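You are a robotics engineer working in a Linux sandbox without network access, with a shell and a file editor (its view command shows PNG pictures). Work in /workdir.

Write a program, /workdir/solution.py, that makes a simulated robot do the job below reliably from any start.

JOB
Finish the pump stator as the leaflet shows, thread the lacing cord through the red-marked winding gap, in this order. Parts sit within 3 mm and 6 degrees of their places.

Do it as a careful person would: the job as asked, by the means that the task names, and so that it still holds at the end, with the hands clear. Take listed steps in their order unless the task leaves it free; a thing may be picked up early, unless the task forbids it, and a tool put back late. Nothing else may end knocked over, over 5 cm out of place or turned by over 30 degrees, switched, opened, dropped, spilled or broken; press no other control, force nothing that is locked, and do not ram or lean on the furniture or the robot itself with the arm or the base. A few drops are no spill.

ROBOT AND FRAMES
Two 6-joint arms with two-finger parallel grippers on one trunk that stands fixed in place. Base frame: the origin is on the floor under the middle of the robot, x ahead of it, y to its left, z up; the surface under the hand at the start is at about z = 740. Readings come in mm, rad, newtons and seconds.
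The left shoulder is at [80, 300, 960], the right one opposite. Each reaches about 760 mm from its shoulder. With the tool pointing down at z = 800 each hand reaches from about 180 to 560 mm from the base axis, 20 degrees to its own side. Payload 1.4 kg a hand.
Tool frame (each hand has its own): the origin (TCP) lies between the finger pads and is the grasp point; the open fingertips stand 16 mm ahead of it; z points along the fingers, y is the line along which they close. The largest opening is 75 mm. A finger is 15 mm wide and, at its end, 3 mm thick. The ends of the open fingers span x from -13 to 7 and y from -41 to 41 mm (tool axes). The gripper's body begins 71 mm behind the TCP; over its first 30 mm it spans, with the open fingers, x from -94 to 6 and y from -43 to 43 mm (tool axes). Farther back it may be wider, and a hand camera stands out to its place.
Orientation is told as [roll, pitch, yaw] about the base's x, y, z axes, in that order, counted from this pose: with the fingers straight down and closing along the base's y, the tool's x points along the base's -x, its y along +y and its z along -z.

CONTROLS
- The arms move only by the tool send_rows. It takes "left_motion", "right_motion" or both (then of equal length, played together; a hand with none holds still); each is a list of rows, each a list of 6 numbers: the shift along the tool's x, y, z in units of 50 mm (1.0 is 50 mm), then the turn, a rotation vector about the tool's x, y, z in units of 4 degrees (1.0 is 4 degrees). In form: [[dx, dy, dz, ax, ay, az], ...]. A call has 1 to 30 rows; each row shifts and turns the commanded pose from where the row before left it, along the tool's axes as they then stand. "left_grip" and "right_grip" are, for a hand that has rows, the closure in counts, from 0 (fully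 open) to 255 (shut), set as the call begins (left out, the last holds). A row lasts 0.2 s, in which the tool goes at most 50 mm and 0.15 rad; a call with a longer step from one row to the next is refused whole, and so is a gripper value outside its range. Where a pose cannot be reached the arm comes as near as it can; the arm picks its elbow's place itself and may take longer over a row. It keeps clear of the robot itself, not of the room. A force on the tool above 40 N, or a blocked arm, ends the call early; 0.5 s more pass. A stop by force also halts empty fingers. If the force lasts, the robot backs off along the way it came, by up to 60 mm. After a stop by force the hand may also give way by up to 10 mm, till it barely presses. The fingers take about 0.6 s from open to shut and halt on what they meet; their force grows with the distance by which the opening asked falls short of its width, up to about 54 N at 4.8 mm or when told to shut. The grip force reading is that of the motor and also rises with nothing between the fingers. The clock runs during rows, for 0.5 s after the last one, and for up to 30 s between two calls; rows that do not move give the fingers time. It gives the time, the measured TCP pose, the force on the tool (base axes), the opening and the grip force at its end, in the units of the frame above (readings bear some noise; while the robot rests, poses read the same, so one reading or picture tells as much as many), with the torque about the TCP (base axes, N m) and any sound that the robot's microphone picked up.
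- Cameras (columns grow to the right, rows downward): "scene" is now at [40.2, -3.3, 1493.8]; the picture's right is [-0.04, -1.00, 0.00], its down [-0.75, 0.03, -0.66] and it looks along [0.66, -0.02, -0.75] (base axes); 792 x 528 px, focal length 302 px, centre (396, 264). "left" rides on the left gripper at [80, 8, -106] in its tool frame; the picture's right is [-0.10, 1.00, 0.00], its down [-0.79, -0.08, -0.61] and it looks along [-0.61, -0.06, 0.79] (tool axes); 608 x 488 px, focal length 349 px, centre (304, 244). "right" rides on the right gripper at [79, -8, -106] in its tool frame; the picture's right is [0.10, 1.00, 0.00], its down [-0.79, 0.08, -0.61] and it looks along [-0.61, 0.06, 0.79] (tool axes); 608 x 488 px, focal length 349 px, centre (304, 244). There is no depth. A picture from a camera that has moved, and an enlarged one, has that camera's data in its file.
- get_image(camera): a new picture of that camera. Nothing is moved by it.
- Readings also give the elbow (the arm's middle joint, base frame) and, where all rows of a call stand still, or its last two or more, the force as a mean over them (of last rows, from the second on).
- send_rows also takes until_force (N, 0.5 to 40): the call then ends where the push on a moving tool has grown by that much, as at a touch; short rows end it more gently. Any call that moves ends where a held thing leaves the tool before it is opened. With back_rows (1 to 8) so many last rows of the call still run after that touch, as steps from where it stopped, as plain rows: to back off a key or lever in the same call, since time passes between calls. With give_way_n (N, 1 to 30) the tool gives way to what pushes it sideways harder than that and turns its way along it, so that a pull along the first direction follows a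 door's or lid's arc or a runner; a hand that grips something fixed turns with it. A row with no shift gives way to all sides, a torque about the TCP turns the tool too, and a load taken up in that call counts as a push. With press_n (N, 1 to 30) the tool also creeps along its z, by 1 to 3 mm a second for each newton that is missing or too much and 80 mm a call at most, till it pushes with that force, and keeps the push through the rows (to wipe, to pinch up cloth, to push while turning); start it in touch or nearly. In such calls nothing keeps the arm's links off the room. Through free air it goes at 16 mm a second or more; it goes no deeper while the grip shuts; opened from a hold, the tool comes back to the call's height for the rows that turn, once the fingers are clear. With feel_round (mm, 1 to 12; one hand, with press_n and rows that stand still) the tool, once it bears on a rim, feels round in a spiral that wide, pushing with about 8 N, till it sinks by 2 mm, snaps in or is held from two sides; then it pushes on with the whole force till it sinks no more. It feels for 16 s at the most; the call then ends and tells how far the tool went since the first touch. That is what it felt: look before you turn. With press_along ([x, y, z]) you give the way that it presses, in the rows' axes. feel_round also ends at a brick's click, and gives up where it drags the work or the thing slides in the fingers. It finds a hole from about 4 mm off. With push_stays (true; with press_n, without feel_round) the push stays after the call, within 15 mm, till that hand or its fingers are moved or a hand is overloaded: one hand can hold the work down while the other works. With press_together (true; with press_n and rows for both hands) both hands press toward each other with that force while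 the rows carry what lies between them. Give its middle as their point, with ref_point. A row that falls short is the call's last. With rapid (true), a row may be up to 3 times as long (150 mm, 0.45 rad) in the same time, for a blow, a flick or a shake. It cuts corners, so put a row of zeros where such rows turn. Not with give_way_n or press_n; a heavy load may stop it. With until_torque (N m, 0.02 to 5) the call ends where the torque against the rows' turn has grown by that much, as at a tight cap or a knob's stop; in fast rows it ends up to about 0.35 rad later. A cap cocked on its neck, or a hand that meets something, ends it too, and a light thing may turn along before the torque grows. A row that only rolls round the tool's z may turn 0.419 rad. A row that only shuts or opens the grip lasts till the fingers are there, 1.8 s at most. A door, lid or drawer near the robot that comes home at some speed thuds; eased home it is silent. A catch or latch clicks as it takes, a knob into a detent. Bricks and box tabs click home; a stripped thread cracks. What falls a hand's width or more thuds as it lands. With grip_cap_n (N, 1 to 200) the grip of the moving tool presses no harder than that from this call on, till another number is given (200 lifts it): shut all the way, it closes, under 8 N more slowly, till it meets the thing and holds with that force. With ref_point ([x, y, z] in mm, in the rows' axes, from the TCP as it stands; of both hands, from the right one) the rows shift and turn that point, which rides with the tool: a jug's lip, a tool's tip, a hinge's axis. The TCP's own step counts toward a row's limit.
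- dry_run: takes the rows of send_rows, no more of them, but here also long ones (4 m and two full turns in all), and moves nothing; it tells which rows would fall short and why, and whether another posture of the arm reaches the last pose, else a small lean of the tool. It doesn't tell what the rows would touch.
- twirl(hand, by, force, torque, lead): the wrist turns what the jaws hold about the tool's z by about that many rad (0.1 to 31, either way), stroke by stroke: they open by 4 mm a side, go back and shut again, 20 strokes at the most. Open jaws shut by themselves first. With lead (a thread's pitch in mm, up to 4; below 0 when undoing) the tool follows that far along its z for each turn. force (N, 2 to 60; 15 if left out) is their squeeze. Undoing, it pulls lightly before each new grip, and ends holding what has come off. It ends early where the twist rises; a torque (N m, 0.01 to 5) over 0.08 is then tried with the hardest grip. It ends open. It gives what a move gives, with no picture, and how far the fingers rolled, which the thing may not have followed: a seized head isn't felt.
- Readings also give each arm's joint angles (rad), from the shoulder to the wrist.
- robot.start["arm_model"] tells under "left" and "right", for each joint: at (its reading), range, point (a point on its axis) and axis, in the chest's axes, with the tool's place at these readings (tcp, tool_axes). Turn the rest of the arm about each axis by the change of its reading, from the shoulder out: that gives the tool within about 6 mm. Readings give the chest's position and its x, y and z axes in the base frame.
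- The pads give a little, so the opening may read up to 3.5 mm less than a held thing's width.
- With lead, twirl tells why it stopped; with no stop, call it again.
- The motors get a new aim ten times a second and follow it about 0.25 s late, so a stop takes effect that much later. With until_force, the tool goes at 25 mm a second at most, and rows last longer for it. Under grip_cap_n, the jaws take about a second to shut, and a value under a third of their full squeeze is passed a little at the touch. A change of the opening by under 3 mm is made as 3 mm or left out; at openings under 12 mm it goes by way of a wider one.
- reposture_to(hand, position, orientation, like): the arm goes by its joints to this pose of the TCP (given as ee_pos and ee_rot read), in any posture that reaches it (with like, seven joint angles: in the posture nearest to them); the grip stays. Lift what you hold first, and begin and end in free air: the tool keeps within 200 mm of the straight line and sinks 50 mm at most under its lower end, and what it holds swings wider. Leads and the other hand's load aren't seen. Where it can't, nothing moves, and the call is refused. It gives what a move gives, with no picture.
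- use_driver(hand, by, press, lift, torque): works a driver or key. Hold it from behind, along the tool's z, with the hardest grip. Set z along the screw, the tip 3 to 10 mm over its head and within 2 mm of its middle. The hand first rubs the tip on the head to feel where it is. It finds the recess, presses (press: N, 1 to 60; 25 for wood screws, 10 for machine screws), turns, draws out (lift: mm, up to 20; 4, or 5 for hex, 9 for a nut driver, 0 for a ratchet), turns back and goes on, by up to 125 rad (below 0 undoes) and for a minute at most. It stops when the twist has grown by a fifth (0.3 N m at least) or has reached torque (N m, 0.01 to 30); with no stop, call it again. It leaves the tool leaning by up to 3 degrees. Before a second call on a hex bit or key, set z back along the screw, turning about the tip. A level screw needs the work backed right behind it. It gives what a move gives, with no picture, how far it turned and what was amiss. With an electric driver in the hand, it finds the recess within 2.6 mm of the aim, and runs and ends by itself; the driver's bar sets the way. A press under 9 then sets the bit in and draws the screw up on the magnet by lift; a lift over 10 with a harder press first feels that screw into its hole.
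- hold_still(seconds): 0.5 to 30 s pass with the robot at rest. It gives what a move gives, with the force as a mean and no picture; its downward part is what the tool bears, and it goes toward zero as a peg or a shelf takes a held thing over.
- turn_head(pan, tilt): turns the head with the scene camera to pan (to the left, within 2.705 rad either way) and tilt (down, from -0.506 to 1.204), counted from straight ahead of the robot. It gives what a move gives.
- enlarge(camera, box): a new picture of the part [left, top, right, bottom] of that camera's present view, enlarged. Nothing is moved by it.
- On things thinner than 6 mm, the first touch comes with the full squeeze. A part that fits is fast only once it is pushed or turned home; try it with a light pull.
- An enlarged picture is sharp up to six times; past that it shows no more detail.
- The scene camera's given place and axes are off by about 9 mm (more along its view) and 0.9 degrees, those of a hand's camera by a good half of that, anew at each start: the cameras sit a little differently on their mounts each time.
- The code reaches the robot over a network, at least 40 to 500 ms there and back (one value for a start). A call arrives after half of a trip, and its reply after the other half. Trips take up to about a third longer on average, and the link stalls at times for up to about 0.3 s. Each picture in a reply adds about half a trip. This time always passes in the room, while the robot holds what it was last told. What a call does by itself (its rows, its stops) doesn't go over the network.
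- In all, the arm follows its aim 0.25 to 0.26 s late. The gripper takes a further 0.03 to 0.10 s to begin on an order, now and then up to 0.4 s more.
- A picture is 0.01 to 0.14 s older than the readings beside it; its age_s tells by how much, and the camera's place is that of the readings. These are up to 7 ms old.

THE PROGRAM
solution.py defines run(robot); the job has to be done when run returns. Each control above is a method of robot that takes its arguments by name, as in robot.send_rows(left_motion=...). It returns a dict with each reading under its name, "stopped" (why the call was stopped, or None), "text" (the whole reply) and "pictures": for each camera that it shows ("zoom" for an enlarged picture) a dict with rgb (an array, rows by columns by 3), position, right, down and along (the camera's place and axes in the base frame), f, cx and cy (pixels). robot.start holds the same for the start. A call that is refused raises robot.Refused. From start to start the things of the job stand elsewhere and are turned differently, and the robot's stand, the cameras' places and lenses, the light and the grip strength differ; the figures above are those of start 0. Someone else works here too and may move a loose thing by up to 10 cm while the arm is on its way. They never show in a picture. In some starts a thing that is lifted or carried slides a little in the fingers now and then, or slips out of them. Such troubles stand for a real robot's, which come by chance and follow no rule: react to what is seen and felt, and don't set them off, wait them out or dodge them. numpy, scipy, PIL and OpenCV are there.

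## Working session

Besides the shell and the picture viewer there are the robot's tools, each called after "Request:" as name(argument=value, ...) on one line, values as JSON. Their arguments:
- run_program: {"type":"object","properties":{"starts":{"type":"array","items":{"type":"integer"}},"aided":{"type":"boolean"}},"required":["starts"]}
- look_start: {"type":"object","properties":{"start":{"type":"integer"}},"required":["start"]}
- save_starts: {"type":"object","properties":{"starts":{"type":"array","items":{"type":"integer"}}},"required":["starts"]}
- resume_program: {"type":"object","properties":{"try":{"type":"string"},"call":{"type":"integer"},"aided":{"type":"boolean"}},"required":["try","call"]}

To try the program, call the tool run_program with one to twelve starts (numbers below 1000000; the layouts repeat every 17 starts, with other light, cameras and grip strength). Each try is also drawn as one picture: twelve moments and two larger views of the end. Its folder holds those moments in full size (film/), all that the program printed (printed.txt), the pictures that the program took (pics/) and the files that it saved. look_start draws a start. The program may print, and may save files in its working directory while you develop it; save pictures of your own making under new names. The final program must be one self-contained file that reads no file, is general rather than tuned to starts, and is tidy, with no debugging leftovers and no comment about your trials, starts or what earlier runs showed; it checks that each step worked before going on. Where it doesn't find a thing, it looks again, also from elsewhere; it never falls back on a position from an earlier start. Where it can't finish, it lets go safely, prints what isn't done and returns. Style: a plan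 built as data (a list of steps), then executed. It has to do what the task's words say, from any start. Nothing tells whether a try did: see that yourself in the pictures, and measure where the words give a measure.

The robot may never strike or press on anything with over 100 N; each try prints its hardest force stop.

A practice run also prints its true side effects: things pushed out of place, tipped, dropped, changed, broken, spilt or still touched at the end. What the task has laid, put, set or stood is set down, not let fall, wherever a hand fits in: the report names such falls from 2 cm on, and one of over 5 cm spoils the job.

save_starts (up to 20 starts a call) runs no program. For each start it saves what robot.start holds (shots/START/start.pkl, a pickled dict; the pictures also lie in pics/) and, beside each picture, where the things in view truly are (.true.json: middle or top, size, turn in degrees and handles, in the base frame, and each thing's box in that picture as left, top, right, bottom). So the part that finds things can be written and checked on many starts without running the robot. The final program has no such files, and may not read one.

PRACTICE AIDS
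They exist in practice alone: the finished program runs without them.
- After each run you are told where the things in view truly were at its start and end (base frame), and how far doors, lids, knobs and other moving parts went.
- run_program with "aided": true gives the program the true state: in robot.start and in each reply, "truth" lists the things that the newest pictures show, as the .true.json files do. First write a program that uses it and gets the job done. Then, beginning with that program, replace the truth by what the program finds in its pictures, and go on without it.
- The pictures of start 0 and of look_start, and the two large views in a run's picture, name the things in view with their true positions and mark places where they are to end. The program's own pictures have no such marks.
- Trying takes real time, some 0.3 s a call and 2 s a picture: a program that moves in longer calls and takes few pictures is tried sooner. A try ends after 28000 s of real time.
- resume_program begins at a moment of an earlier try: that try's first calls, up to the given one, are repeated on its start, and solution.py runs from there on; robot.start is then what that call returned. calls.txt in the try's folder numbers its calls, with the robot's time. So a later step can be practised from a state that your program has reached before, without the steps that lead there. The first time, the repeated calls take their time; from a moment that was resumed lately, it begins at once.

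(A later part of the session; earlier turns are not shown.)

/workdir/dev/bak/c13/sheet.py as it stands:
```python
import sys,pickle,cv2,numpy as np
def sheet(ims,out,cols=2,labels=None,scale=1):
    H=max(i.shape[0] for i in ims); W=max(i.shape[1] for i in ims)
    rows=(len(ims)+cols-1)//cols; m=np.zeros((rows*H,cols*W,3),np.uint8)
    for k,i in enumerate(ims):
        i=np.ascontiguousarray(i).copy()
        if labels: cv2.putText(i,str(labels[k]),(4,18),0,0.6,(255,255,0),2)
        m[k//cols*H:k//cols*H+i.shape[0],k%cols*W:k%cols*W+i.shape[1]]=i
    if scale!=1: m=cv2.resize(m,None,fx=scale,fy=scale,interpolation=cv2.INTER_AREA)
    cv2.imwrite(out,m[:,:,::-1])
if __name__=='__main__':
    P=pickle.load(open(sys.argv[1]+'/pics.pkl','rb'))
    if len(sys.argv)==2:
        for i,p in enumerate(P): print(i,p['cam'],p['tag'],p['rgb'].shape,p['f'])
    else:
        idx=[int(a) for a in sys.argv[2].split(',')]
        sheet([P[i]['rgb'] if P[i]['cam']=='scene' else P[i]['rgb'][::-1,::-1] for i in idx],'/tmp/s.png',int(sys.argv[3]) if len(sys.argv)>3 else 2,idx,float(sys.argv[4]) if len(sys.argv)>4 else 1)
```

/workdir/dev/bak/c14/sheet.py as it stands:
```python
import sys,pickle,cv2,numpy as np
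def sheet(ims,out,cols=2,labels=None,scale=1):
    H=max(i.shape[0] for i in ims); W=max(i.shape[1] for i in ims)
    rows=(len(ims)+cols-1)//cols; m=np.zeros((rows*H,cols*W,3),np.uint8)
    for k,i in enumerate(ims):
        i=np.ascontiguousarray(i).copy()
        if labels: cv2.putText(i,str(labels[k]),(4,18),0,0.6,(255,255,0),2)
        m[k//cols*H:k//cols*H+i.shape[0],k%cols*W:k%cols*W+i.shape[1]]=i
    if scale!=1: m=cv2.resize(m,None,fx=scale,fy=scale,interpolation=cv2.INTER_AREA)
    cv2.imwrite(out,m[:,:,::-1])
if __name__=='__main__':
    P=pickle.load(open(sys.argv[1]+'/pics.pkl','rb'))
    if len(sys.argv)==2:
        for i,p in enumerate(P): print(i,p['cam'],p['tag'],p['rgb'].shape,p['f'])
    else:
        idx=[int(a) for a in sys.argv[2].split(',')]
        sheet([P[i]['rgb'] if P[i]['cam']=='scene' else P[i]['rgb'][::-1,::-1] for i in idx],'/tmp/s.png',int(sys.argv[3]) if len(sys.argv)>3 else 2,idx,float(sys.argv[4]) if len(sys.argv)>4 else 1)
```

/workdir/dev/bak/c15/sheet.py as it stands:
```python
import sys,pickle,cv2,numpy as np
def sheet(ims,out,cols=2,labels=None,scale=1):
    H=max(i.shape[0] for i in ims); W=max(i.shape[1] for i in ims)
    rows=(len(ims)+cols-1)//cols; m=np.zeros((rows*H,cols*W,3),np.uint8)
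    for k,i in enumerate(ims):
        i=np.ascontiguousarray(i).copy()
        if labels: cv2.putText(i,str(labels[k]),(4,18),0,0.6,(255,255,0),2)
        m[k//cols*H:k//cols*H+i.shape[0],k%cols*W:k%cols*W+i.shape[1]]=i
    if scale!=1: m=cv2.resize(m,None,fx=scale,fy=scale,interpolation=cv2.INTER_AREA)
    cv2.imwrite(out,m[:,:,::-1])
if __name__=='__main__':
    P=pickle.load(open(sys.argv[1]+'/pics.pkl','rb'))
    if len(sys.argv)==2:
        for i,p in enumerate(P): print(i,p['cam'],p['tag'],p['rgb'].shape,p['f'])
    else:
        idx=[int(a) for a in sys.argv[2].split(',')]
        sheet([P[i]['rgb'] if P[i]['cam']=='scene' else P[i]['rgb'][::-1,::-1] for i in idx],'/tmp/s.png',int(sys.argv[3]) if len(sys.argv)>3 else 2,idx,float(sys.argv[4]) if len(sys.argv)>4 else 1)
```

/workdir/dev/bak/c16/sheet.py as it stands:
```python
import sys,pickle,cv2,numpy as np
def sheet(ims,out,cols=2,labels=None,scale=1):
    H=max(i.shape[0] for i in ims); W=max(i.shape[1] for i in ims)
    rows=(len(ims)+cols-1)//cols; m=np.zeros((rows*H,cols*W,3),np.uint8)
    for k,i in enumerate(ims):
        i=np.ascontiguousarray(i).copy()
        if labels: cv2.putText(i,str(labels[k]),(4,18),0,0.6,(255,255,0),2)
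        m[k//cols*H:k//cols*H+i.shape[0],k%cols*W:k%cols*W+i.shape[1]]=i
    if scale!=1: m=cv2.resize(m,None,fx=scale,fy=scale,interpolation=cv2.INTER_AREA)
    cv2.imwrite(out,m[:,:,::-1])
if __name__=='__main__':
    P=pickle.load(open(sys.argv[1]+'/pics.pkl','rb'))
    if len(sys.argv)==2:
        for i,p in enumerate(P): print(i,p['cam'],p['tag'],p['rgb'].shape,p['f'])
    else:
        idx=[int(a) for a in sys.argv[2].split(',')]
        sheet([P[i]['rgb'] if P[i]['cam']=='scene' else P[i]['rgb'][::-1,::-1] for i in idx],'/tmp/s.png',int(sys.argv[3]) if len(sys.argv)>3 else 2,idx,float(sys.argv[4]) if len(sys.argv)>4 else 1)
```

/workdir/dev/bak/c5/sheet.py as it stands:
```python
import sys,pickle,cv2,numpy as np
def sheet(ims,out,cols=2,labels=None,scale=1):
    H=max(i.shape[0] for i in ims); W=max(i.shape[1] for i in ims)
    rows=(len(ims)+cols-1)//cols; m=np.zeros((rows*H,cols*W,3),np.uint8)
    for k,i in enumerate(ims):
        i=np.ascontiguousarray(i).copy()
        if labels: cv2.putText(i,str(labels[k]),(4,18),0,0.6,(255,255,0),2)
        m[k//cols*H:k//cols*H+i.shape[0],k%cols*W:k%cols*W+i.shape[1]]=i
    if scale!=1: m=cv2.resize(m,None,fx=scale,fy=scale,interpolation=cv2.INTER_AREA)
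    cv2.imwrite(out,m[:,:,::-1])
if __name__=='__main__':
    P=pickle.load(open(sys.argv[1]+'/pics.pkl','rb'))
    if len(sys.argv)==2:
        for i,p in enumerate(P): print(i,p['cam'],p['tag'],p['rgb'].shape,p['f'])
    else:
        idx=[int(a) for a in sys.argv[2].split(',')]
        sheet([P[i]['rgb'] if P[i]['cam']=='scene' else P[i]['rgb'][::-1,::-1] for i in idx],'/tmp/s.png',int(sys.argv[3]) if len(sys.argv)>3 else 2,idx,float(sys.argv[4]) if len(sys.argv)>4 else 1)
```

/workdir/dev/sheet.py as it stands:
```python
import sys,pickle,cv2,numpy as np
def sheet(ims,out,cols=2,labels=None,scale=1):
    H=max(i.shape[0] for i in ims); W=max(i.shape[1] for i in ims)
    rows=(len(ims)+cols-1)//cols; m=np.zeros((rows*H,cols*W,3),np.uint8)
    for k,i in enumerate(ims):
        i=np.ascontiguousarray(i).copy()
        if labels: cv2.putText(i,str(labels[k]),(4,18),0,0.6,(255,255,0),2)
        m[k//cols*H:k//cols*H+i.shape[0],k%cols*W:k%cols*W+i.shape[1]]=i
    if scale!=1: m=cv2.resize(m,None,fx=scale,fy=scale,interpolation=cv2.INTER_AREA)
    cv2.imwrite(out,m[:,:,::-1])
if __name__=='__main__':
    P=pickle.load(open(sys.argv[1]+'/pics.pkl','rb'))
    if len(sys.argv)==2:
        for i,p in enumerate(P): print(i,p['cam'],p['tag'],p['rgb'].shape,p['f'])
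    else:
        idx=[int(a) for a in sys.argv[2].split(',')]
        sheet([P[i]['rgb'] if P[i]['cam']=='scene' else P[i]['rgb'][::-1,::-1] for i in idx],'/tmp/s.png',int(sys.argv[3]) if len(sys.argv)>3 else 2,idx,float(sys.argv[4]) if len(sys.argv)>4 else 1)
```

Request:
run_program(starts=[340,341,342,343,344,346,347,350,351,354,355,356])

```text
start 340: the program ran to its end; ended at 1425 s after 866 calls; force stops 0; side effects: none; picture: runs/066_start340/film.png
truly, at the start (base frame, mm): slot wedge middle [546.0, 365.0, 779.0], turned -90.0 degrees; slot wedge middle [546.0, 329.0, 779.0], turned -90.0 degrees; slot wedge middle [546.0, 293.0, 779.0], turned -90.0 degrees; slot wedge middle [546.0, 257.0, 779.0], turned -90.0 degrees; slot wedge middle [546.0, 221.0, 779.0], turned -90.0 degrees; slot wedge middle [546.0, 185.0, 779.0], turned -90.0 degrees; phase separator middle [525.0, -200.0, 766.0], turned -90.0 degrees; phase separator middle [525.0, -248.0, 766.0], turned -90.0 degrees; phase separator middle [525.0, -296.0, 766.0], turned -90.0 degrees; blue lead sleeve middle [525.0, -345.0, 782.0], turned -90.0 degrees; lacing cord middle [500.0, -54.0, 772.0]; red-marked winding gap top [554.0, 4.0, 843.0], turned -45.0 degrees; lacing bodkin middle [517.0, -105.0, 755.0], turned -91.0 degrees; yellow patch lead middle [500.0, 549.0, 743.0]; blue patch lead middle [600.0, 549.0, 743.0]; blue plug middle [626.0, 660.0, 746.0], turned 0.0 degrees
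truly, at the end (base frame, mm): slot wedge middle [632.0, 20.0, 813.0], turned -123.0 degrees; slot wedge middle [620.0, 83.0, 813.0], turned -34.0 degrees; slot wedge middle [620.0, 8.0, 813.0], turned -145.0 degrees; slot wedge middle [639.0, 53.0, 813.0], turned -79.0 degrees; slot wedge middle [639.0, 36.0, 813.0], turned -101.0 degrees; slot wedge middle [632.0, 70.0, 813.0], turned -56.0 degrees; phase separator middle [650.0, 68.0, 868.0], turned -67.0 degrees; phase separator middle [619.0, -11.0, 868.0], turned -158.0 degrees; phase separator middle [650.0, 23.0, 868.0], turned -114.0 degrees; red lead sleeve middle [621.0, 105.0, 896.0], turned -78.0 degrees; blue lead sleeve middle [570.0, 106.0, 896.0], turned 15.0 degrees; lacing cord middle [521.0, 33.0, 822.0]; red-marked winding gap top [554.0, 4.0, 843.0], turned -45.0 degrees; yellow patch lead middle [500.0, 549.0, 743.0]; yellow plug middle [474.0, 660.0, 746.0], turned 0.0 degrees; yellow plug middle [526.0, 660.0, 746.0], turned 0.0 degrees
The stator is finished and the cord is threaded.

start 341: the program ran to its end; ended at 1226 s after 708 calls; force stops 0; side effects: none; picture: runs/066_start341/film.png
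truly, at the start (base frame, mm): slot wedge middle [496.0, 365.0, 779.0], turned -90.0 degrees; slot wedge middle [496.0, 329.0, 779.0], turned -90.0 degrees; slot wedge middle [496.0, 293.0, 779.0], turned -90.0 degrees; slot wedge middle [496.0, 257.0, 779.0], turned -90.0 degrees; slot wedge middle [496.0, 221.0, 779.0], turned -90.0 degrees; slot wedge middle [496.0, 185.0, 779.0], turned -90.0 degrees; phase separator middle [475.0, -200.0, 766.0], turned -90.0 degrees; phase separator middle [475.0, -248.0, 766.0], turned -90.0 degrees; phase separator middle [475.0, -296.0, 766.0], turned -90.0 degrees; red lead sleeve middle [475.0, -382.0, 782.0], turned -90.0 degrees; yellow lead sleeve middle [475.0, -419.0, 782.0], turned -90.0 degrees; blue lead sleeve middle [475.0, -345.0, 782.0], turned -90.0 degrees; lacing cord middle [454.0, -55.0, 772.0]; red-marked winding gap top [504.0, 4.0, 843.0], turned -45.0 degrees; lacing bodkin middle [488.0, -113.0, 746.0], turned -91.0 degrees; yellow patch lead middle [450.0, 549.0, 743.0]
truly, at the end (base frame, mm): slot wedge middle [582.0, 20.0, 813.0], turned -124.0 degrees; slot wedge middle [582.0, 70.0, 813.0], turned -56.0 degrees; slot wedge middle [570.0, 8.0, 813.0], turned -144.0 degrees; slot wedge middle [589.0, 54.0, 813.0], turned -80.0 degrees; slot wedge middle [589.0, 37.0, 813.0], turned -101.0 degrees; slot wedge middle [570.0, 82.0, 813.0], turned -33.0 degrees; phase separator middle [600.0, 67.0, 867.0], turned -67.0 degrees; phase separator middle [600.0, 22.0, 868.0], turned -113.0 degrees; phase separator middle [568.0, -10.0, 868.0], turned -157.0 degrees; red lead sleeve middle [571.0, 106.0, 896.0], turned -70.0 degrees; yellow lead sleeve middle [546.0, 111.0, 896.0], turned -29.0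 degrees; blue lead sleeve middle [520.0, 106.0, 896.0], turned -37.0 degrees; lacing cord middle [472.0, 26.0, 823.0]; red-marked winding gap top [504.0, 4.0, 843.0], turned -45.0 degrees; yellow patch lead middle [450.0, 549.0, 743.0]; yellow plug middle [424.0, 660.0, 746.0], turned 0.0 degrees
The stator is finished and the cord is threaded.

start 342: the program ran to its end; ended at 1169 s after 716 calls; force stops 0; side effects: none; picture: runs/066_start342/film.png
truly, at the start (base frame, mm): slot wedge middle [496.0, 315.0, 779.0], turned -90.0 degrees; slot wedge middle [496.0, 279.0, 779.0], turned -90.0 degrees; slot wedge middle [496.0, 243.0, 779.0], turned -90.0 degrees; slot wedge middle [496.0, 207.0, 779.0], turned -90.0 degrees; slot wedge middle [496.0, 171.0, 779.0], turned -90.0 degrees; slot wedge middle [496.0, 135.0, 779.0], turned -90.0 degrees; phase separator middle [475.0, -250.0, 766.0], turned -90.0 degrees; phase separator middle [475.0, -298.0, 766.0], turned -90.0 degrees; phase separator middle [475.0, -346.0, 766.0], turned -90.0 degrees; red lead sleeve middle [475.0, -432.0, 782.0], turned -90.0 degrees; yellow lead sleeve middle [475.0, -469.0, 782.0], turned -90.0 degrees; blue lead sleeve middle [475.0, -395.0, 782.0], turned -90.0 degrees; lacing cord middle [453.0, -103.0, 772.0]; red-marked winding gap top [504.0, -46.0, 843.0], turned -45.0 degrees; lacing bodkin middle [481.0, -153.0, 755.0], turned -86.0 degrees; yellow patch lead middle [450.0, 499.0, 743.0]
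truly, at the end (base frame, mm): slot wedge middle [570.0, -42.0, 813.0], turned -146.0 degrees; slot wedge middle [589.0, -13.0, 813.0], turned -100.0 degrees; slot wedge middle [582.0, -30.0, 813.0], turned -124.0 degrees; slot wedge middle [589.0, 4.0, 813.0], turned -80.0 degrees; slot wedge middle [582.0, 20.0, 813.0], turned -58.0 degrees; slot wedge middle [570.0, 32.0, 813.0], turned -33.0 degrees; phase separator middle [600.0, 17.0, 867.0], turned -68.0 degrees; phase separator middle [600.0, -28.0, 868.0], turned -113.0 degrees; phase separator middle [567.0, -60.0, 868.0], turned -158.0 degrees; red lead sleeve middle [570.0, 56.0, 896.0], turned 37.0 degrees; yellow lead sleeve middle [546.0, 61.0, 896.0], turned 60.0 degrees; blue lead sleeve middle [521.0, 56.0, 896.0], turned 15.0 degrees; lacing cord middle [473.0, -17.0, 823.0]; red-marked winding gap top [504.0, -46.0, 843.0], turned -45.0 degrees; yellow patch lead middle [450.0, 499.0, 743.0]; yellow plug middle [424.0, 610.0, 746.0], turned 0.0 degrees
The stator is finished and the cord is threaded.

start 343: the program ran to its end; ended at 1514 s after 817 calls; force stops 0; side effects: none; picture: runs/066_start343/film.png
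truly, at the start (base frame, mm): slot wedge middle [546.0, 315.0, 779.0], turned -90.0 degrees; slot wedge middle [546.0, 279.0, 779.0], turned -90.0 degrees; slot wedge middle [546.0, 243.0, 779.0], turned -90.0 degrees; slot wedge middle [546.0, 207.0, 779.0], turned -90.0 degrees; slot wedge middle [546.0, 171.0, 779.0], turned -90.0 degrees; slot wedge middle [546.0, 135.0, 779.0], turned -90.0 degrees; phase separator middle [525.0, -250.0, 766.0], turned -90.0 degrees; phase separator middle [525.0, -298.0, 766.0], turned -90.0 degrees; phase separator middle [525.0, -346.0, 766.0], turned -90.0 degrees; red lead sleeve middle [525.0, -432.0, 782.0], turned -90.0 degrees; yellow lead sleeve middle [525.0, -469.0, 782.0], turned -90.0 degrees; blue lead sleeve middle [525.0, -395.0, 782.0], turned -90.0 degrees; lacing cord middle [503.0, -104.0, 772.0]; red-marked winding gap top [554.0, -46.0, 843.0], turned -45.0 degrees; yellow patch lead middle [500.0, 499.0, 743.0]; blue patch lead middle [600.0, 499.0, 743.0]
truly, at the end (base frame, mm): slot wedge middle [620.0, -42.0, 813.0], turned -146.0 degrees; slot wedge middle [632.0, 20.0, 813.0], turned -56.0 degrees; slot wedge middle [639.0, -14.0, 813.0], turned -101.0 degrees; slot wedge middle [632.0, -30.0, 813.0], turned -123.0 degrees; slot wedge middle [639.0, 4.0, 813.0], turned -81.0 degrees; slot wedge middle [620.0, 32.0, 813.0], turned -32.0 degrees; phase separator middle [651.0, 16.0, 867.0], turned -69.0 degrees; phase separator middle [617.0, -60.0, 868.0], turned -157.0 degrees; phase separator middle [650.0, -27.0, 867.0], turned -113.0 degrees; red lead sleeve middle [620.0, 56.0, 896.0], turned -25.0 degrees; blue lead sleeve middle [570.0, 56.0, 896.0], turned 10.0 degrees; lacing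 cord middle [519.0, -15.0, 823.0]; red-marked winding gap top [554.0, -46.0, 843.0], turned -45.0 degrees; yellow patch lead middle [500.0, 499.0, 743.0]; yellow plug middle [474.0, 610.0, 746.0], turned 0.0 degrees; yellow plug middle [526.0, 610.0, 746.0], turned 0.0 degrees
The stator is finished and the cord is threaded.

start 344: the program ran to its end; ended at 1213 s after 713 calls; force stops 0; side effects: none; picture: runs/066_start344/film.png
truly, at the start (base frame, mm): slot wedge middle [496.0, 365.0, 779.0], turned -90.0 degrees; slot wedge middle [496.0, 329.0, 779.0], turned -90.0 degrees; slot wedge middle [496.0, 293.0, 779.0], turned -90.0 degrees; slot wedge middle [496.0, 257.0, 779.0], turned -90.0 degrees; slot wedge middle [496.0, 221.0, 779.0], turned -90.0 degrees; slot wedge middle [496.0, 185.0, 779.0], turned -90.0 degrees; phase separator middle [475.0, -200.0, 766.0], turned -90.0 degrees; phase separator middle [475.0, -248.0, 766.0], turned -90.0 degrees; phase separator middle [475.0, -296.0, 766.0], turned -90.0 degrees; red lead sleeve middle [475.0, -382.0, 782.0], turned -90.0 degrees; yellow lead sleeve middle [475.0, -419.0, 782.0], turned -90.0 degrees; blue lead sleeve middle [475.0, -345.0, 782.0], turned -90.0 degrees; lacing cord middle [453.0, -54.0, 772.0]; red-marked winding gap top [504.0, 4.0, 843.0], turned -45.0 degrees; lacing bodkin middle [479.0, -106.0, 755.0], turned -87.0 degrees; yellow patch lead middle [450.0, 549.0, 743.0]
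truly, at the end (base frame, mm): slot wedge middle [589.0, 54.0, 813.0], turned -80.0 degrees; slot wedge middle [582.0, 70.0, 813.0], turned -56.0 degrees; slot wedge middle [570.0, 8.0, 813.0], turned -144.0 degrees; slot wedge middle [582.0, 20.0, 813.0], turned -124.0 degrees; slot wedge middle [589.0, 36.0, 813.0], turned -104.0 degrees; slot wedge middle [570.0, 82.0, 813.0], turned -34.0 degrees; phase separator middle [600.0, 67.0, 867.0], turned -68.0 degrees; phase separator middle [600.0, 22.0, 868.0], turned -114.0 degrees; phase separator middle [567.0, -10.0, 868.0], turned -155.0 degrees; red lead sleeve middle [570.0, 105.0, 896.0], turned -71.0 degrees; blue lead sleeve middle [520.0, 105.0, 896.0], turned -56.0 degrees; lacing cord middle [473.0, 33.0, 823.0]; red-marked winding gap top [504.0, 4.0, 843.0], turned -45.0 degrees; yellow patch lead middle [450.0, 549.0, 743.0]; blue patch lead middle [550.0, 549.0, 743.0]; yellow plug middle [476.0, 660.0, 746.0], turned 0.0 degrees
The stator is finished and the cord is threaded.

start 346: the program ran to its end; ended at 1242 s after 783 calls; force stops 0; side effects: none; picture: runs/066_start346/film.png
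truly, at the start (base frame, mm): slot wedge middle [496.0, 415.0, 779.0], turned -90.0 degrees; slot wedge middle [496.0, 379.0, 779.0], turned -90.0 degrees; slot wedge middle [496.0, 343.0, 779.0], turned -90.0 degrees; slot wedge middle [496.0, 307.0, 779.0], turned -90.0 degrees; slot wedge middle [496.0, 271.0, 779.0], turned -90.0 degrees; slot wedge middle [496.0, 235.0, 779.0], turned -90.0 degrees; phase separator middle [475.0, -150.0, 766.0], turned -90.0 degrees; phase separator middle [475.0, -198.0, 766.0], turned -90.0 degrees; phase separator middle [475.0, -246.0, 766.0], turned -90.0 degrees; red lead sleeve middle [475.0, -332.0, 782.0], turned -90.0 degrees; yellow lead sleeve middle [475.0, -369.0, 782.0], turned -90.0 degrees; blue lead sleeve middle [475.0, -295.0, 782.0], turned -90.0 degrees; lacing cord middle [451.0, -5.0, 772.0]; red-marked winding gap top [504.0, 54.0, 843.0], turned -45.0 degrees; yellow patch lead middle [450.0, 599.0, 743.0]; yellow plug middle [424.0, 710.0, 746.0], turned 0.0 degrees
truly, at the end (base frame, mm): slot wedge middle [582.0, 70.0, 813.0], turned -127.0 degrees; slot wedge middle [570.0, 132.0, 813.0], turned -34.0 degrees; slot wedge middle [569.0, 58.0, 813.0], turned -146.0 degrees; slot wedge middle [582.0, 120.0, 813.0], turned -56.0 degrees; slot wedge middle [589.0, 86.0, 813.0], turned -101.0 degrees; slot wedge middle [589.0, 104.0, 813.0], turned -80.0 degrees; phase separator middle [600.0, 117.0, 868.0], turned -68.0 degrees; phase separator middle [599.0, 72.0, 868.0], turned -113.0 degrees; phase separator middle [568.0, 41.0, 867.0], turned -157.0 degrees; red lead sleeve middle [570.0, 156.0, 896.0], turned -79.0 degrees; blue lead sleeve middle [520.0, 157.0, 896.0], turned 28.0 degrees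; lacing cord middle [473.0, 76.0, 823.0]; red-marked winding gap top [504.0, 54.0, 843.0], turned -45.0 degrees; yellow patch lead middle [450.0, 599.0, 743.0]; yellow plug middle [424.0, 710.0, 746.0], turned 0.0 degrees; blue patch lead middle [550.0, 599.0, 743.0]
The stator is finished and the cord is threaded.

start 347: the program ran to its end; ended at 1178 s after 710 calls; force stops 0; side effects: none; picture: runs/066_start347/film.png
truly, at the start (base frame, mm): slot wedge middle [446.0, 465.0, 779.0], turned -90.0 degrees; slot wedge middle [446.0, 429.0, 779.0], turned -90.0 degrees; slot wedge middle [446.0, 393.0, 779.0], turned -90.0 degrees; slot wedge middle [446.0, 357.0, 779.0], turned -90.0 degrees; slot wedge middle [446.0, 321.0, 779.0], turned -90.0 degrees; slot wedge middle [446.0, 285.0, 779.0], turned -90.0 degrees; phase separator middle [425.0, -100.0, 766.0], turned -90.0 degrees; phase separator middle [425.0, -148.0, 766.0], turned -90.0 degrees; phase separator middle [425.0, -196.0, 766.0], turned -90.0 degrees; red lead sleeve middle [425.0, -282.0, 782.0], turned -90.0 degrees; yellow lead sleeve middle [425.0, -319.0, 782.0], turned -90.0 degrees; blue lead sleeve middle [425.0, -245.0, 782.0], turned -90.0 degrees; lacing cord middle [400.0, 45.0, 773.0]; red-marked winding gap top [454.0, 104.0, 843.0], turned -45.0 degrees; lacing bodkin middle [419.0, -19.0, 755.0], turned -89.0 degrees; pump stator leaflet middle [764.0, 241.0, 873.0], turned -82.0 degrees
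truly, at the end (base frame, mm): slot wedge middle [532.0, 170.0, 813.0], turned -58.0 degrees; slot wedge middle [520.0, 182.0, 813.0], turned -34.0 degrees; slot wedge middle [539.0, 154.0, 813.0], turned -79.0 degrees; slot wedge middle [539.0, 136.0, 813.0], turned -104.0 degrees; slot wedge middle [520.0, 108.0, 813.0], turned -148.0 degrees; slot wedge middle [532.0, 120.0, 813.0], turned -124.0 degrees; phase separator middle [550.0, 166.0, 868.0], turned -68.0 degrees; phase separator middle [550.0, 123.0, 868.0], turned -113.0 degrees; phase separator middle [517.0, 90.0, 868.0], turned -157.0 degrees; red lead sleeve middle [521.0, 205.0, 896.0], turned 14.0 degrees; yellow lead sleeve middle [495.0, 212.0, 896.0], turned 12.0 degrees; blue lead sleeve middle [471.0, 206.0, 896.0], turned 11.0 degrees; lacing cord middle [417.0, 128.0, 822.0]; red-marked winding gap top [454.0, 104.0, 843.0], turned -45.0 degrees; yellow patch lead middle [400.0, 649.0, 743.0]; lacing bodkin middle [383.0, 212.0, 741.0], turned -134.0 degrees
The stator is finished and the cord is threaded.

start 350: the program ran to its end; ended at 1163 s after 748 calls; force stops 0; side effects: none; picture: runs/066_start350/film.png
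truly, at the start (base frame, mm): slot wedge middle [496.0, 265.0, 779.0], turned -90.0 degrees; slot wedge middle [496.0, 229.0, 779.0], turned -90.0 degrees; slot wedge middle [496.0, 193.0, 779.0], turned -90.0 degrees; slot wedge middle [496.0, 157.0, 779.0], turned -90.0 degrees; slot wedge middle [496.0, 121.0, 779.0], turned -90.0 degrees; slot wedge middle [496.0, 85.0, 779.0], turned -90.0 degrees; phase separator middle [475.0, -300.0, 766.0], turned -90.0 degrees; phase separator middle [475.0, -348.0, 766.0], turned -90.0 degrees; phase separator middle [475.0, -396.0, 766.0], turned -90.0 degrees; red lead sleeve middle [475.0, -482.0, 782.0], turned -90.0 degrees; yellow lead sleeve middle [475.0, -519.0, 782.0], turned -90.0 degrees; blue lead sleeve middle [475.0, -445.0, 782.0], turned -90.0 degrees; lacing cord middle [451.0, -154.0, 772.0]; red-marked winding gap top [504.0, -96.0, 843.0], turned -45.0 degrees; lacing bodkin middle [475.0, -207.0, 755.0], turned -91.0 degrees; yellow patch lead middle [450.0, 449.0, 743.0]
truly, at the end (base frame, mm): slot wedge middle [570.0, -92.0, 813.0], turned -147.0 degrees; slot wedge middle [589.0, -64.0, 813.0], turned -102.0 degrees; slot wedge middle [582.0, -80.0, 813.0], turned -124.0 degrees; slot wedge middle [589.0, -47.0, 813.0], turned -74.0 degrees; slot wedge middle [570.0, -18.0, 813.0], turned -34.0 degrees; slot wedge middle [582.0, -30.0, 813.0], turned -55.0 degrees; phase separator middle [600.0, -32.0, 868.0], turned -67.0 degrees; phase separator middle [600.0, -77.0, 868.0], turned -113.0 degrees; phase separator middle [569.0, -109.0, 868.0], turned -157.0 degrees; red lead sleeve middle [570.0, 6.0, 896.0], turned -53.0 degrees; yellow lead sleeve middle [545.0, 11.0, 896.0], turned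 -31.0 degrees; blue lead sleeve middle [520.0, 6.0, 896.0], turned 7.0 degrees; lacing cord middle [476.0, -67.0, 824.0]; red-marked winding gap top [504.0, -96.0, 843.0], turned -45.0 degrees; yellow patch lead middle [450.0, 449.0, 743.0]; yellow plug middle [424.0, 560.0, 746.0], turned 0.0 degrees
The stator is finished and the cord is threaded.

start 351: the program ran to its end; ended at 1290 s after 774 calls; force stops 0; side effects: none; picture: runs/066_start351/film.png
truly, at the start (base frame, mm): slot wedge middle [546.0, 265.0, 779.0], turned -90.0 degrees; slot wedge middle [546.0, 229.0, 779.0], turned -90.0 degrees; slot wedge middle [546.0, 193.0, 779.0], turned -90.0 degrees; slot wedge middle [546.0, 157.0, 779.0], turned -90.0 degrees; slot wedge middle [546.0, 121.0, 779.0], turned -90.0 degrees; slot wedge middle [546.0, 85.0, 779.0], turned -90.0 degrees; phase separator middle [525.0, -300.0, 766.0], turned -90.0 degrees; phase separator middle [525.0, -348.0, 766.0], turned -90.0 degrees; phase separator middle [525.0, -396.0, 766.0], turned -90.0 degrees; red lead sleeve middle [525.0, -482.0, 782.0], turned -90.0 degrees; yellow lead sleeve middle [525.0, -519.0, 782.0], turned -90.0 degrees; blue lead sleeve middle [525.0, -445.0, 782.0], turned -90.0 degrees; lacing cord middle [502.0, -154.0, 772.0]; red-marked winding gap top [554.0, -96.0, 843.0], turned -45.0 degrees; yellow patch lead middle [500.0, 449.0, 743.0]; blue patch lead middle [600.0, 449.0, 743.0]
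truly, at the end (base frame, mm): slot wedge middle [632.0, -80.0, 813.0], turned -124.0 degrees; slot wedge middle [639.0, -64.0, 813.0], turned -101.0 degrees; slot wedge middle [639.0, -47.0, 813.0], turned -78.0 degrees; slot wedge middle [632.0, -30.0, 813.0], turned -56.0 degrees; slot wedge middle [620.0, -18.0, 813.0], turned -35.0 degrees; phase separator middle [650.0, -34.0, 868.0], turned -68.0 degrees; phase separator middle [649.0, -79.0, 868.0], turned -113.0 degrees; phase separator middle [618.0, -110.0, 868.0], turned -156.0 degrees; red lead sleeve middle [620.0, 6.0, 896.0], turned -28.0 degrees; yellow lead sleeve middle [595.0, 12.0, 896.0], turned 56.0 degrees; blue lead sleeve middle [570.0, 6.0, 896.0], turned -51.0 degrees; lacing cord middle [522.0, -67.0, 823.0]; red-marked winding gap top [554.0, -96.0, 843.0], turned -45.0 degrees; yellow patch lead middle [500.0, 449.0, 743.0]; yellow plug middle [474.0, 560.0, 746.0], turned 0.0 degrees; yellow plug middle [526.0, 560.0, 746.0], turned 0.0 degrees
The stator is finished and the cord is threaded.

start 354: the program ran to its end; ended at 1618 s after 872 calls; force stops 0; side effects: none; picture: runs/066_start354/film.png
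truly, at the start (base frame, mm): slot wedge middle [546.0, 315.0, 779.0], turned -90.0 degrees; slot wedge middle [546.0, 279.0, 779.0], turned -90.0 degrees; slot wedge middle [546.0, 243.0, 779.0], turned -90.0 degrees; slot wedge middle [546.0, 207.0, 779.0], turned -90.0 degrees; slot wedge middle [546.0, 171.0, 779.0], turned -90.0 degrees; slot wedge middle [546.0, 135.0, 779.0], turned -90.0 degrees; phase separator middle [525.0, -250.0, 766.0], turned -90.0 degrees; phase separator middle [525.0, -298.0, 766.0], turned -90.0 degrees; phase separator middle [525.0, -346.0, 766.0], turned -90.0 degrees; red lead sleeve middle [525.0, -432.0, 782.0], turned -90.0 degrees; yellow lead sleeve middle [525.0, -469.0, 782.0], turned -90.0 degrees; lacing cord middle [503.0, -103.0, 772.0]; red-marked winding gap top [554.0, -46.0, 843.0], turned -45.0 degrees; lacing bodkin middle [533.0, -153.0, 755.0], turned -92.0 degrees; yellow patch lead middle [500.0, 499.0, 743.0]; blue patch lead middle [600.0, 499.0, 743.0]
truly, at the end (base frame, mm): slot wedge middle [632.0, -30.0, 813.0], turned -124.0 degrees; slot wedge middle [619.0, -42.0, 813.0], turned -146.0 degrees; slot wedge middle [639.0, -14.0, 813.0], turned -103.0 degrees; slot wedge middle [639.0, 4.0, 813.0], turned -78.0 degrees; slot wedge middle [632.0, 20.0, 813.0], turned -56.0 degrees; slot wedge middle [620.0, 32.0, 813.0], turned -33.0 degrees; phase separator middle [650.0, 17.0, 868.0], turned -68.0 degrees; phase separator middle [617.0, -60.0, 868.0], turned -158.0 degrees; phase separator middle [650.0, -27.0, 868.0], turned -113.0 degrees; red lead sleeve middle [620.0, 56.0, 896.0], turned -31.0 degrees; blue lead sleeve middle [570.0, 56.0, 896.0], turned -54.0 degrees; lacing cord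 middle [523.0, -18.0, 823.0]; red-marked winding gap top [554.0, -46.0, 843.0], turned -45.0 degrees; yellow patch lead middle [500.0, 499.0, 743.0]; yellow plug middle [474.0, 610.0, 746.0], turned 0.0 degrees; yellow plug middle [526.0, 610.0, 746.0], turned 0.0 degrees
The stator is finished and the cord is threaded.

start 355: the program ran to its end; ended at 1316 s after 841 calls; force stops 0; side effects: none; picture: runs/066_start355/film.png
truly, at the start (base frame, mm): slot wedge middle [496.0, 365.0, 779.0], turned -90.0 degrees; slot wedge middle [496.0, 329.0, 779.0], turned -90.0 degrees; slot wedge middle [496.0, 293.0, 779.0], turned -90.0 degrees; slot wedge middle [496.0, 257.0, 779.0], turned -90.0 degrees; slot wedge middle [496.0, 221.0, 779.0], turned -90.0 degrees; slot wedge middle [496.0, 185.0, 779.0], turned -90.0 degrees; phase separator middle [475.0, -200.0, 766.0], turned -90.0 degrees; phase separator middle [475.0, -248.0, 766.0], turned -90.0 degrees; phase separator middle [475.0, -296.0, 766.0], turned -90.0 degrees; red lead sleeve middle [475.0, -382.0, 782.0], turned -90.0 degrees; yellow lead sleeve middle [475.0, -419.0, 782.0], turned -90.0 degrees; blue lead sleeve middle [475.0, -345.0, 782.0], turned -90.0 degrees; lacing cord middle [451.0, -55.0, 773.0]; red-marked winding gap top [504.0, 4.0, 843.0], turned -45.0 degrees; lacing bodkin middle [473.0, -118.0, 754.0], turned -88.0 degrees; yellow patch lead middle [450.0, 549.0, 743.0]
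truly, at the end (base frame, mm): slot wedge middle [582.0, 20.0, 813.0], turned -123.0 degrees; slot wedge middle [589.0, 54.0, 813.0], turned -78.0 degrees; slot wedge middle [570.0, 8.0, 813.0], turned -147.0 degrees; slot wedge middle [582.0, 70.0, 813.0], turned -55.0 degrees; slot wedge middle [589.0, 36.0, 813.0], turned -100.0 degrees; slot wedge middle [570.0, 82.0, 813.0], turned -36.0 degrees; phase separator middle [600.0, 68.0, 867.0], turned -67.0 degrees; phase separator middle [599.0, 22.0, 868.0], turned -112.0 degrees; phase separator middle [568.0, -9.0, 868.0], turned -157.0 degrees; red lead sleeve middle [571.0, 105.0, 895.0], turned -25.0 degrees; yellow lead sleeve middle [546.0, 111.0, 896.0], turned -30.0 degrees; blue lead sleeve middle [521.0, 106.0, 896.0], turned -54.0 degrees; lacing cord middle [474.0, 26.0, 823.0]; red-marked winding gap top [504.0, 4.0, 843.0], turned -45.0 degrees; yellow patch lead middle [450.0, 549.0, 743.0]; yellow plug middle [424.0, 660.0, 746.0], turned 0.0 degrees
The stator is finished and the cord is threaded.

start 356: the program ran to its end; ended at 1332 s after 770 calls; force stops 0; side effects: none; picture: runs/066_start356/film.png
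truly, at the start (base frame, mm): slot wedge middle [446.0, 465.0, 779.0], turned -90.0 degrees; slot wedge middle [446.0, 429.0, 779.0], turned -90.0 degrees; slot wedge middle [446.0, 393.0, 779.0], turned -90.0 degrees; slot wedge middle [446.0, 357.0, 779.0], turned -90.0 degrees; slot wedge middle [446.0, 321.0, 779.0], turned -90.0 degrees; slot wedge middle [446.0, 285.0, 779.0], turned -90.0 degrees; phase separator middle [425.0, -100.0, 766.0], turned -90.0 degrees; phase separator middle [425.0, -148.0, 766.0], turned -90.0 degrees; phase separator middle [425.0, -196.0, 766.0], turned -90.0 degrees; red lead sleeve middle [425.0, -282.0, 782.0], turned -90.0 degrees; yellow lead sleeve middle [425.0, -319.0, 782.0], turned -90.0 degrees; blue lead sleeve middle [425.0, -245.0, 782.0], turned -90.0 degrees; lacing cord middle [406.0, 47.0, 772.0]; red-marked winding gap top [454.0, 104.0, 843.0], turned -45.0 degrees; lacing bodkin middle [443.0, -6.0, 742.0], turned -90.0 degrees; blue patch lead middle [500.0, 649.0, 743.0]
truly, at the end (base frame, mm): slot wedge middle [532.0, 170.0, 813.0], turned -58.0 degrees; slot wedge middle [520.0, 182.0, 813.0], turned -35.0 degrees; slot wedge middle [539.0, 154.0, 813.0], turned -79.0 degrees; slot wedge middle [539.0, 136.0, 813.0], turned -101.0 degrees; slot wedge middle [532.0, 120.0, 813.0], turned -122.0 degrees; slot wedge middle [520.0, 108.0, 813.0], turned -149.0 degrees; phase separator middle [550.0, 166.0, 868.0], turned -68.0 degrees; phase separator middle [550.0, 123.0, 868.0], turned -113.0 degrees; phase separator middle [518.0, 90.0, 868.0], turned -157.0 degrees; red lead sleeve middle [521.0, 206.0, 896.0], turned 11.0 degrees; yellow lead sleeve middle [495.0, 211.0, 896.0], turned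 33.0 degrees; blue lead sleeve middle [470.0, 206.0, 896.0], turned -44.0 degrees; lacing cord middle [417.0, 129.0, 823.0]; red-marked winding gap top [454.0, 104.0, 843.0], turned -45.0 degrees; yellow patch lead middle [400.0, 649.0, 743.0]; lacing bodkin middle [387.0, 215.0, 741.0], turned -135.0 degrees
The stator is finished and the cord is threaded.
```

```bash
cd /workdir/dev; cat ends.py; ./py ends.py 066; ls ../runs/066_start351 ../runs/066_start351/film; ls ../runs/066_start351/pics | wc -l; du -sh /workdir
```

```text
import sys,glob,cv2,numpy as np
from sheet import sheet
ims=[];lab=[]
for d in sorted(glob.glob(f'/workdir/runs/{sys.argv[1]}_start*')):
    im=cv2.imread(d+'/film.png')[:,:,::-1]
    f=sorted(glob.glob(d+'/film/*.png')+glob.glob(d+'/film/*.jpg'))[int(sys.argv[2]) if len(sys.argv)>2 else -1]
    im=cv2.imread(f)[:,:,::-1]; h,w=im.shape[:2]
    ims.append(cv2.resize(im[int(.22*h):int(.62*h),int(.3*w):int(.66*w)],(440,326),interpolation=cv2.INTER_CUBIC)); lab.append(d.split('start')[-1])
sheet(ims,'/tmp/s.png',4,lab); print(f,h,w)
/workdir/runs/066_start356/film/11_1332s.png 400 640
../runs/066_start351:
calls.txt
film
film.png
pics
printed.txt
solution.py

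../runs/066_start351/film:
00_0s.png
01_41s.png
02_104s.png
03_148s.png
04_210s.png
05_300s.png
06_462s.png
07_635s.png
08_787s.png
09_927s.png
10_1161s.png
11_1290s.png
504
2.3G	/workdir
```

View /tmp/s.png

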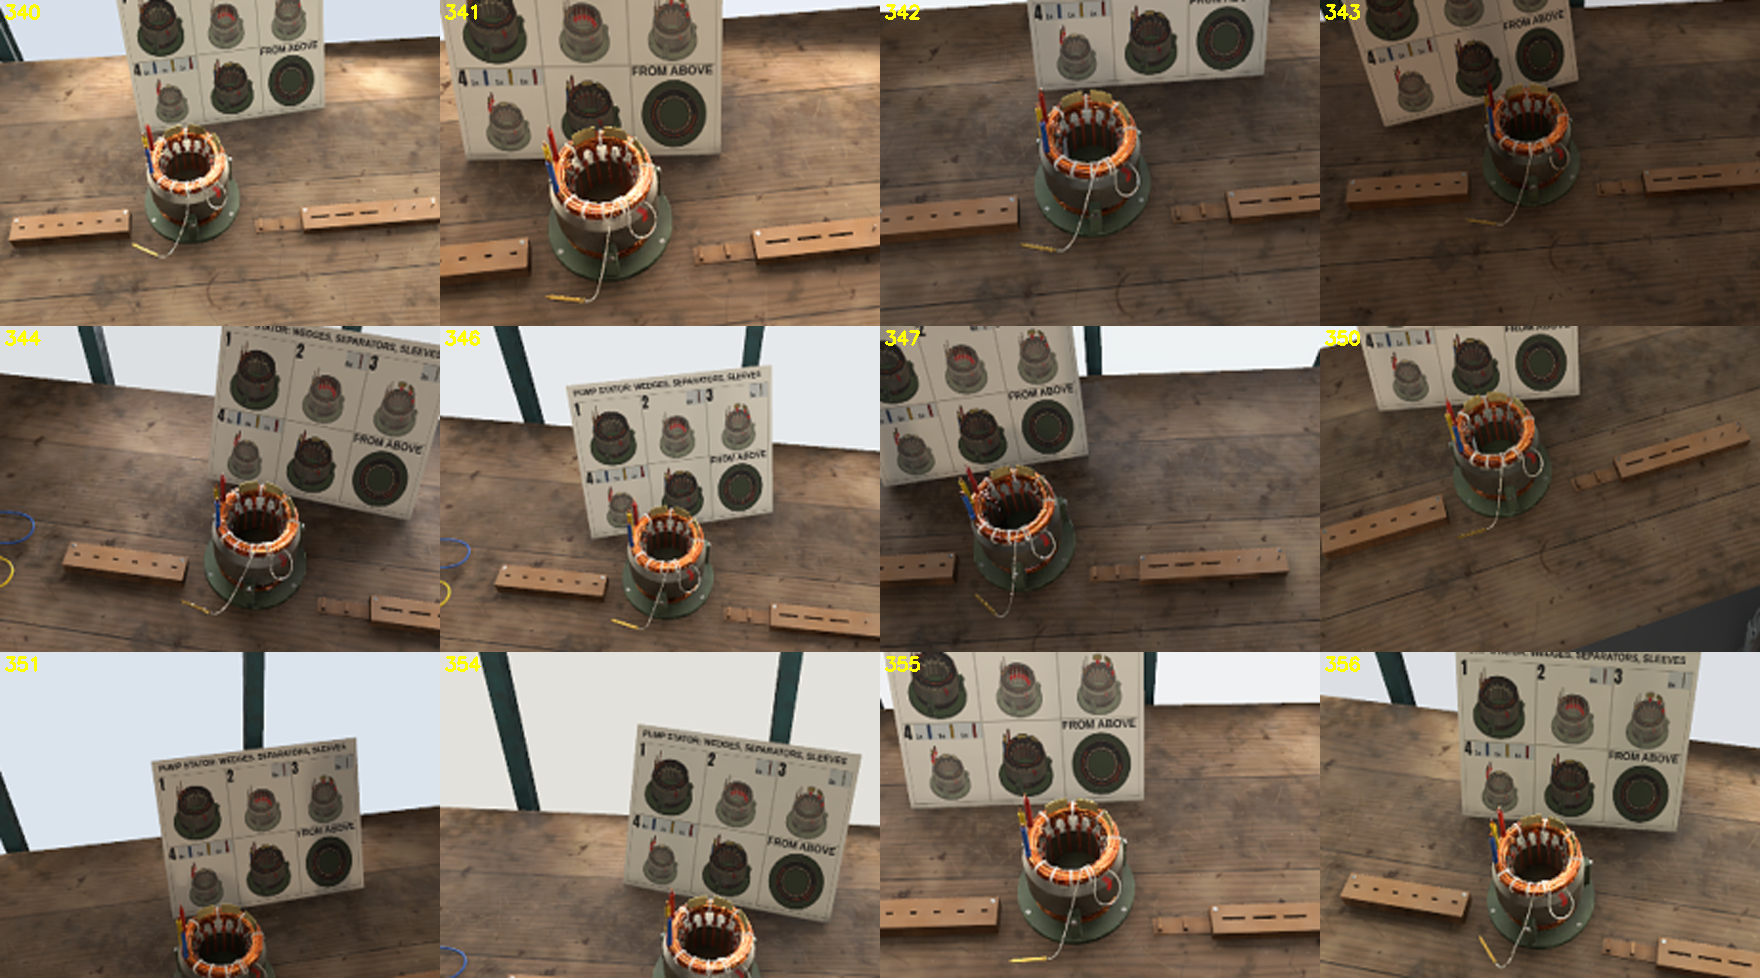

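```bash
cd /workdir/dev; ls ../runs/066_start351/pics | tail -24 | tr '\n' ' '; cat > /tmp/t.py <<'E'
import glob,cv2,numpy as np
from sheet import sheet
ims=[];lab=[]
fs=sorted(glob.glob('/workdir/runs/066_start351/pics/*.png')+glob.glob('/workdir/runs/066_start351/pics/*.jpg'))
print(len(fs))
for f in fs[-130::4][:32]:
    im=cv2.imread(f)[::-1,::-1,::-1]; ims.append(cv2.resize(im,(240,192),interpolation=cv2.INTER_AREA)); lab.append(f.split('/')[-1][:-4])
sheet(ims,'/tmp/s.png',8,lab)
E
./py /tmp/t.py
```

```text
751_zoom.json 751_zoom.png 756_zoom.json 756_zoom.png 757_zoom.json 757_zoom.png 765_zoom.json 765_zoom.png 766_zoom.json 766_zoom.png 769_zoom.json 769_zoom.png 770_zoom.json 770_zoom.png 773_zoom.json 773_zoom.png 790_zoom.json 790_zoom.png 791_zoom.json 791_zoom.png 792_zoom.json 792_zoom.png 796_zoom.json 796_zoom.png 252
```

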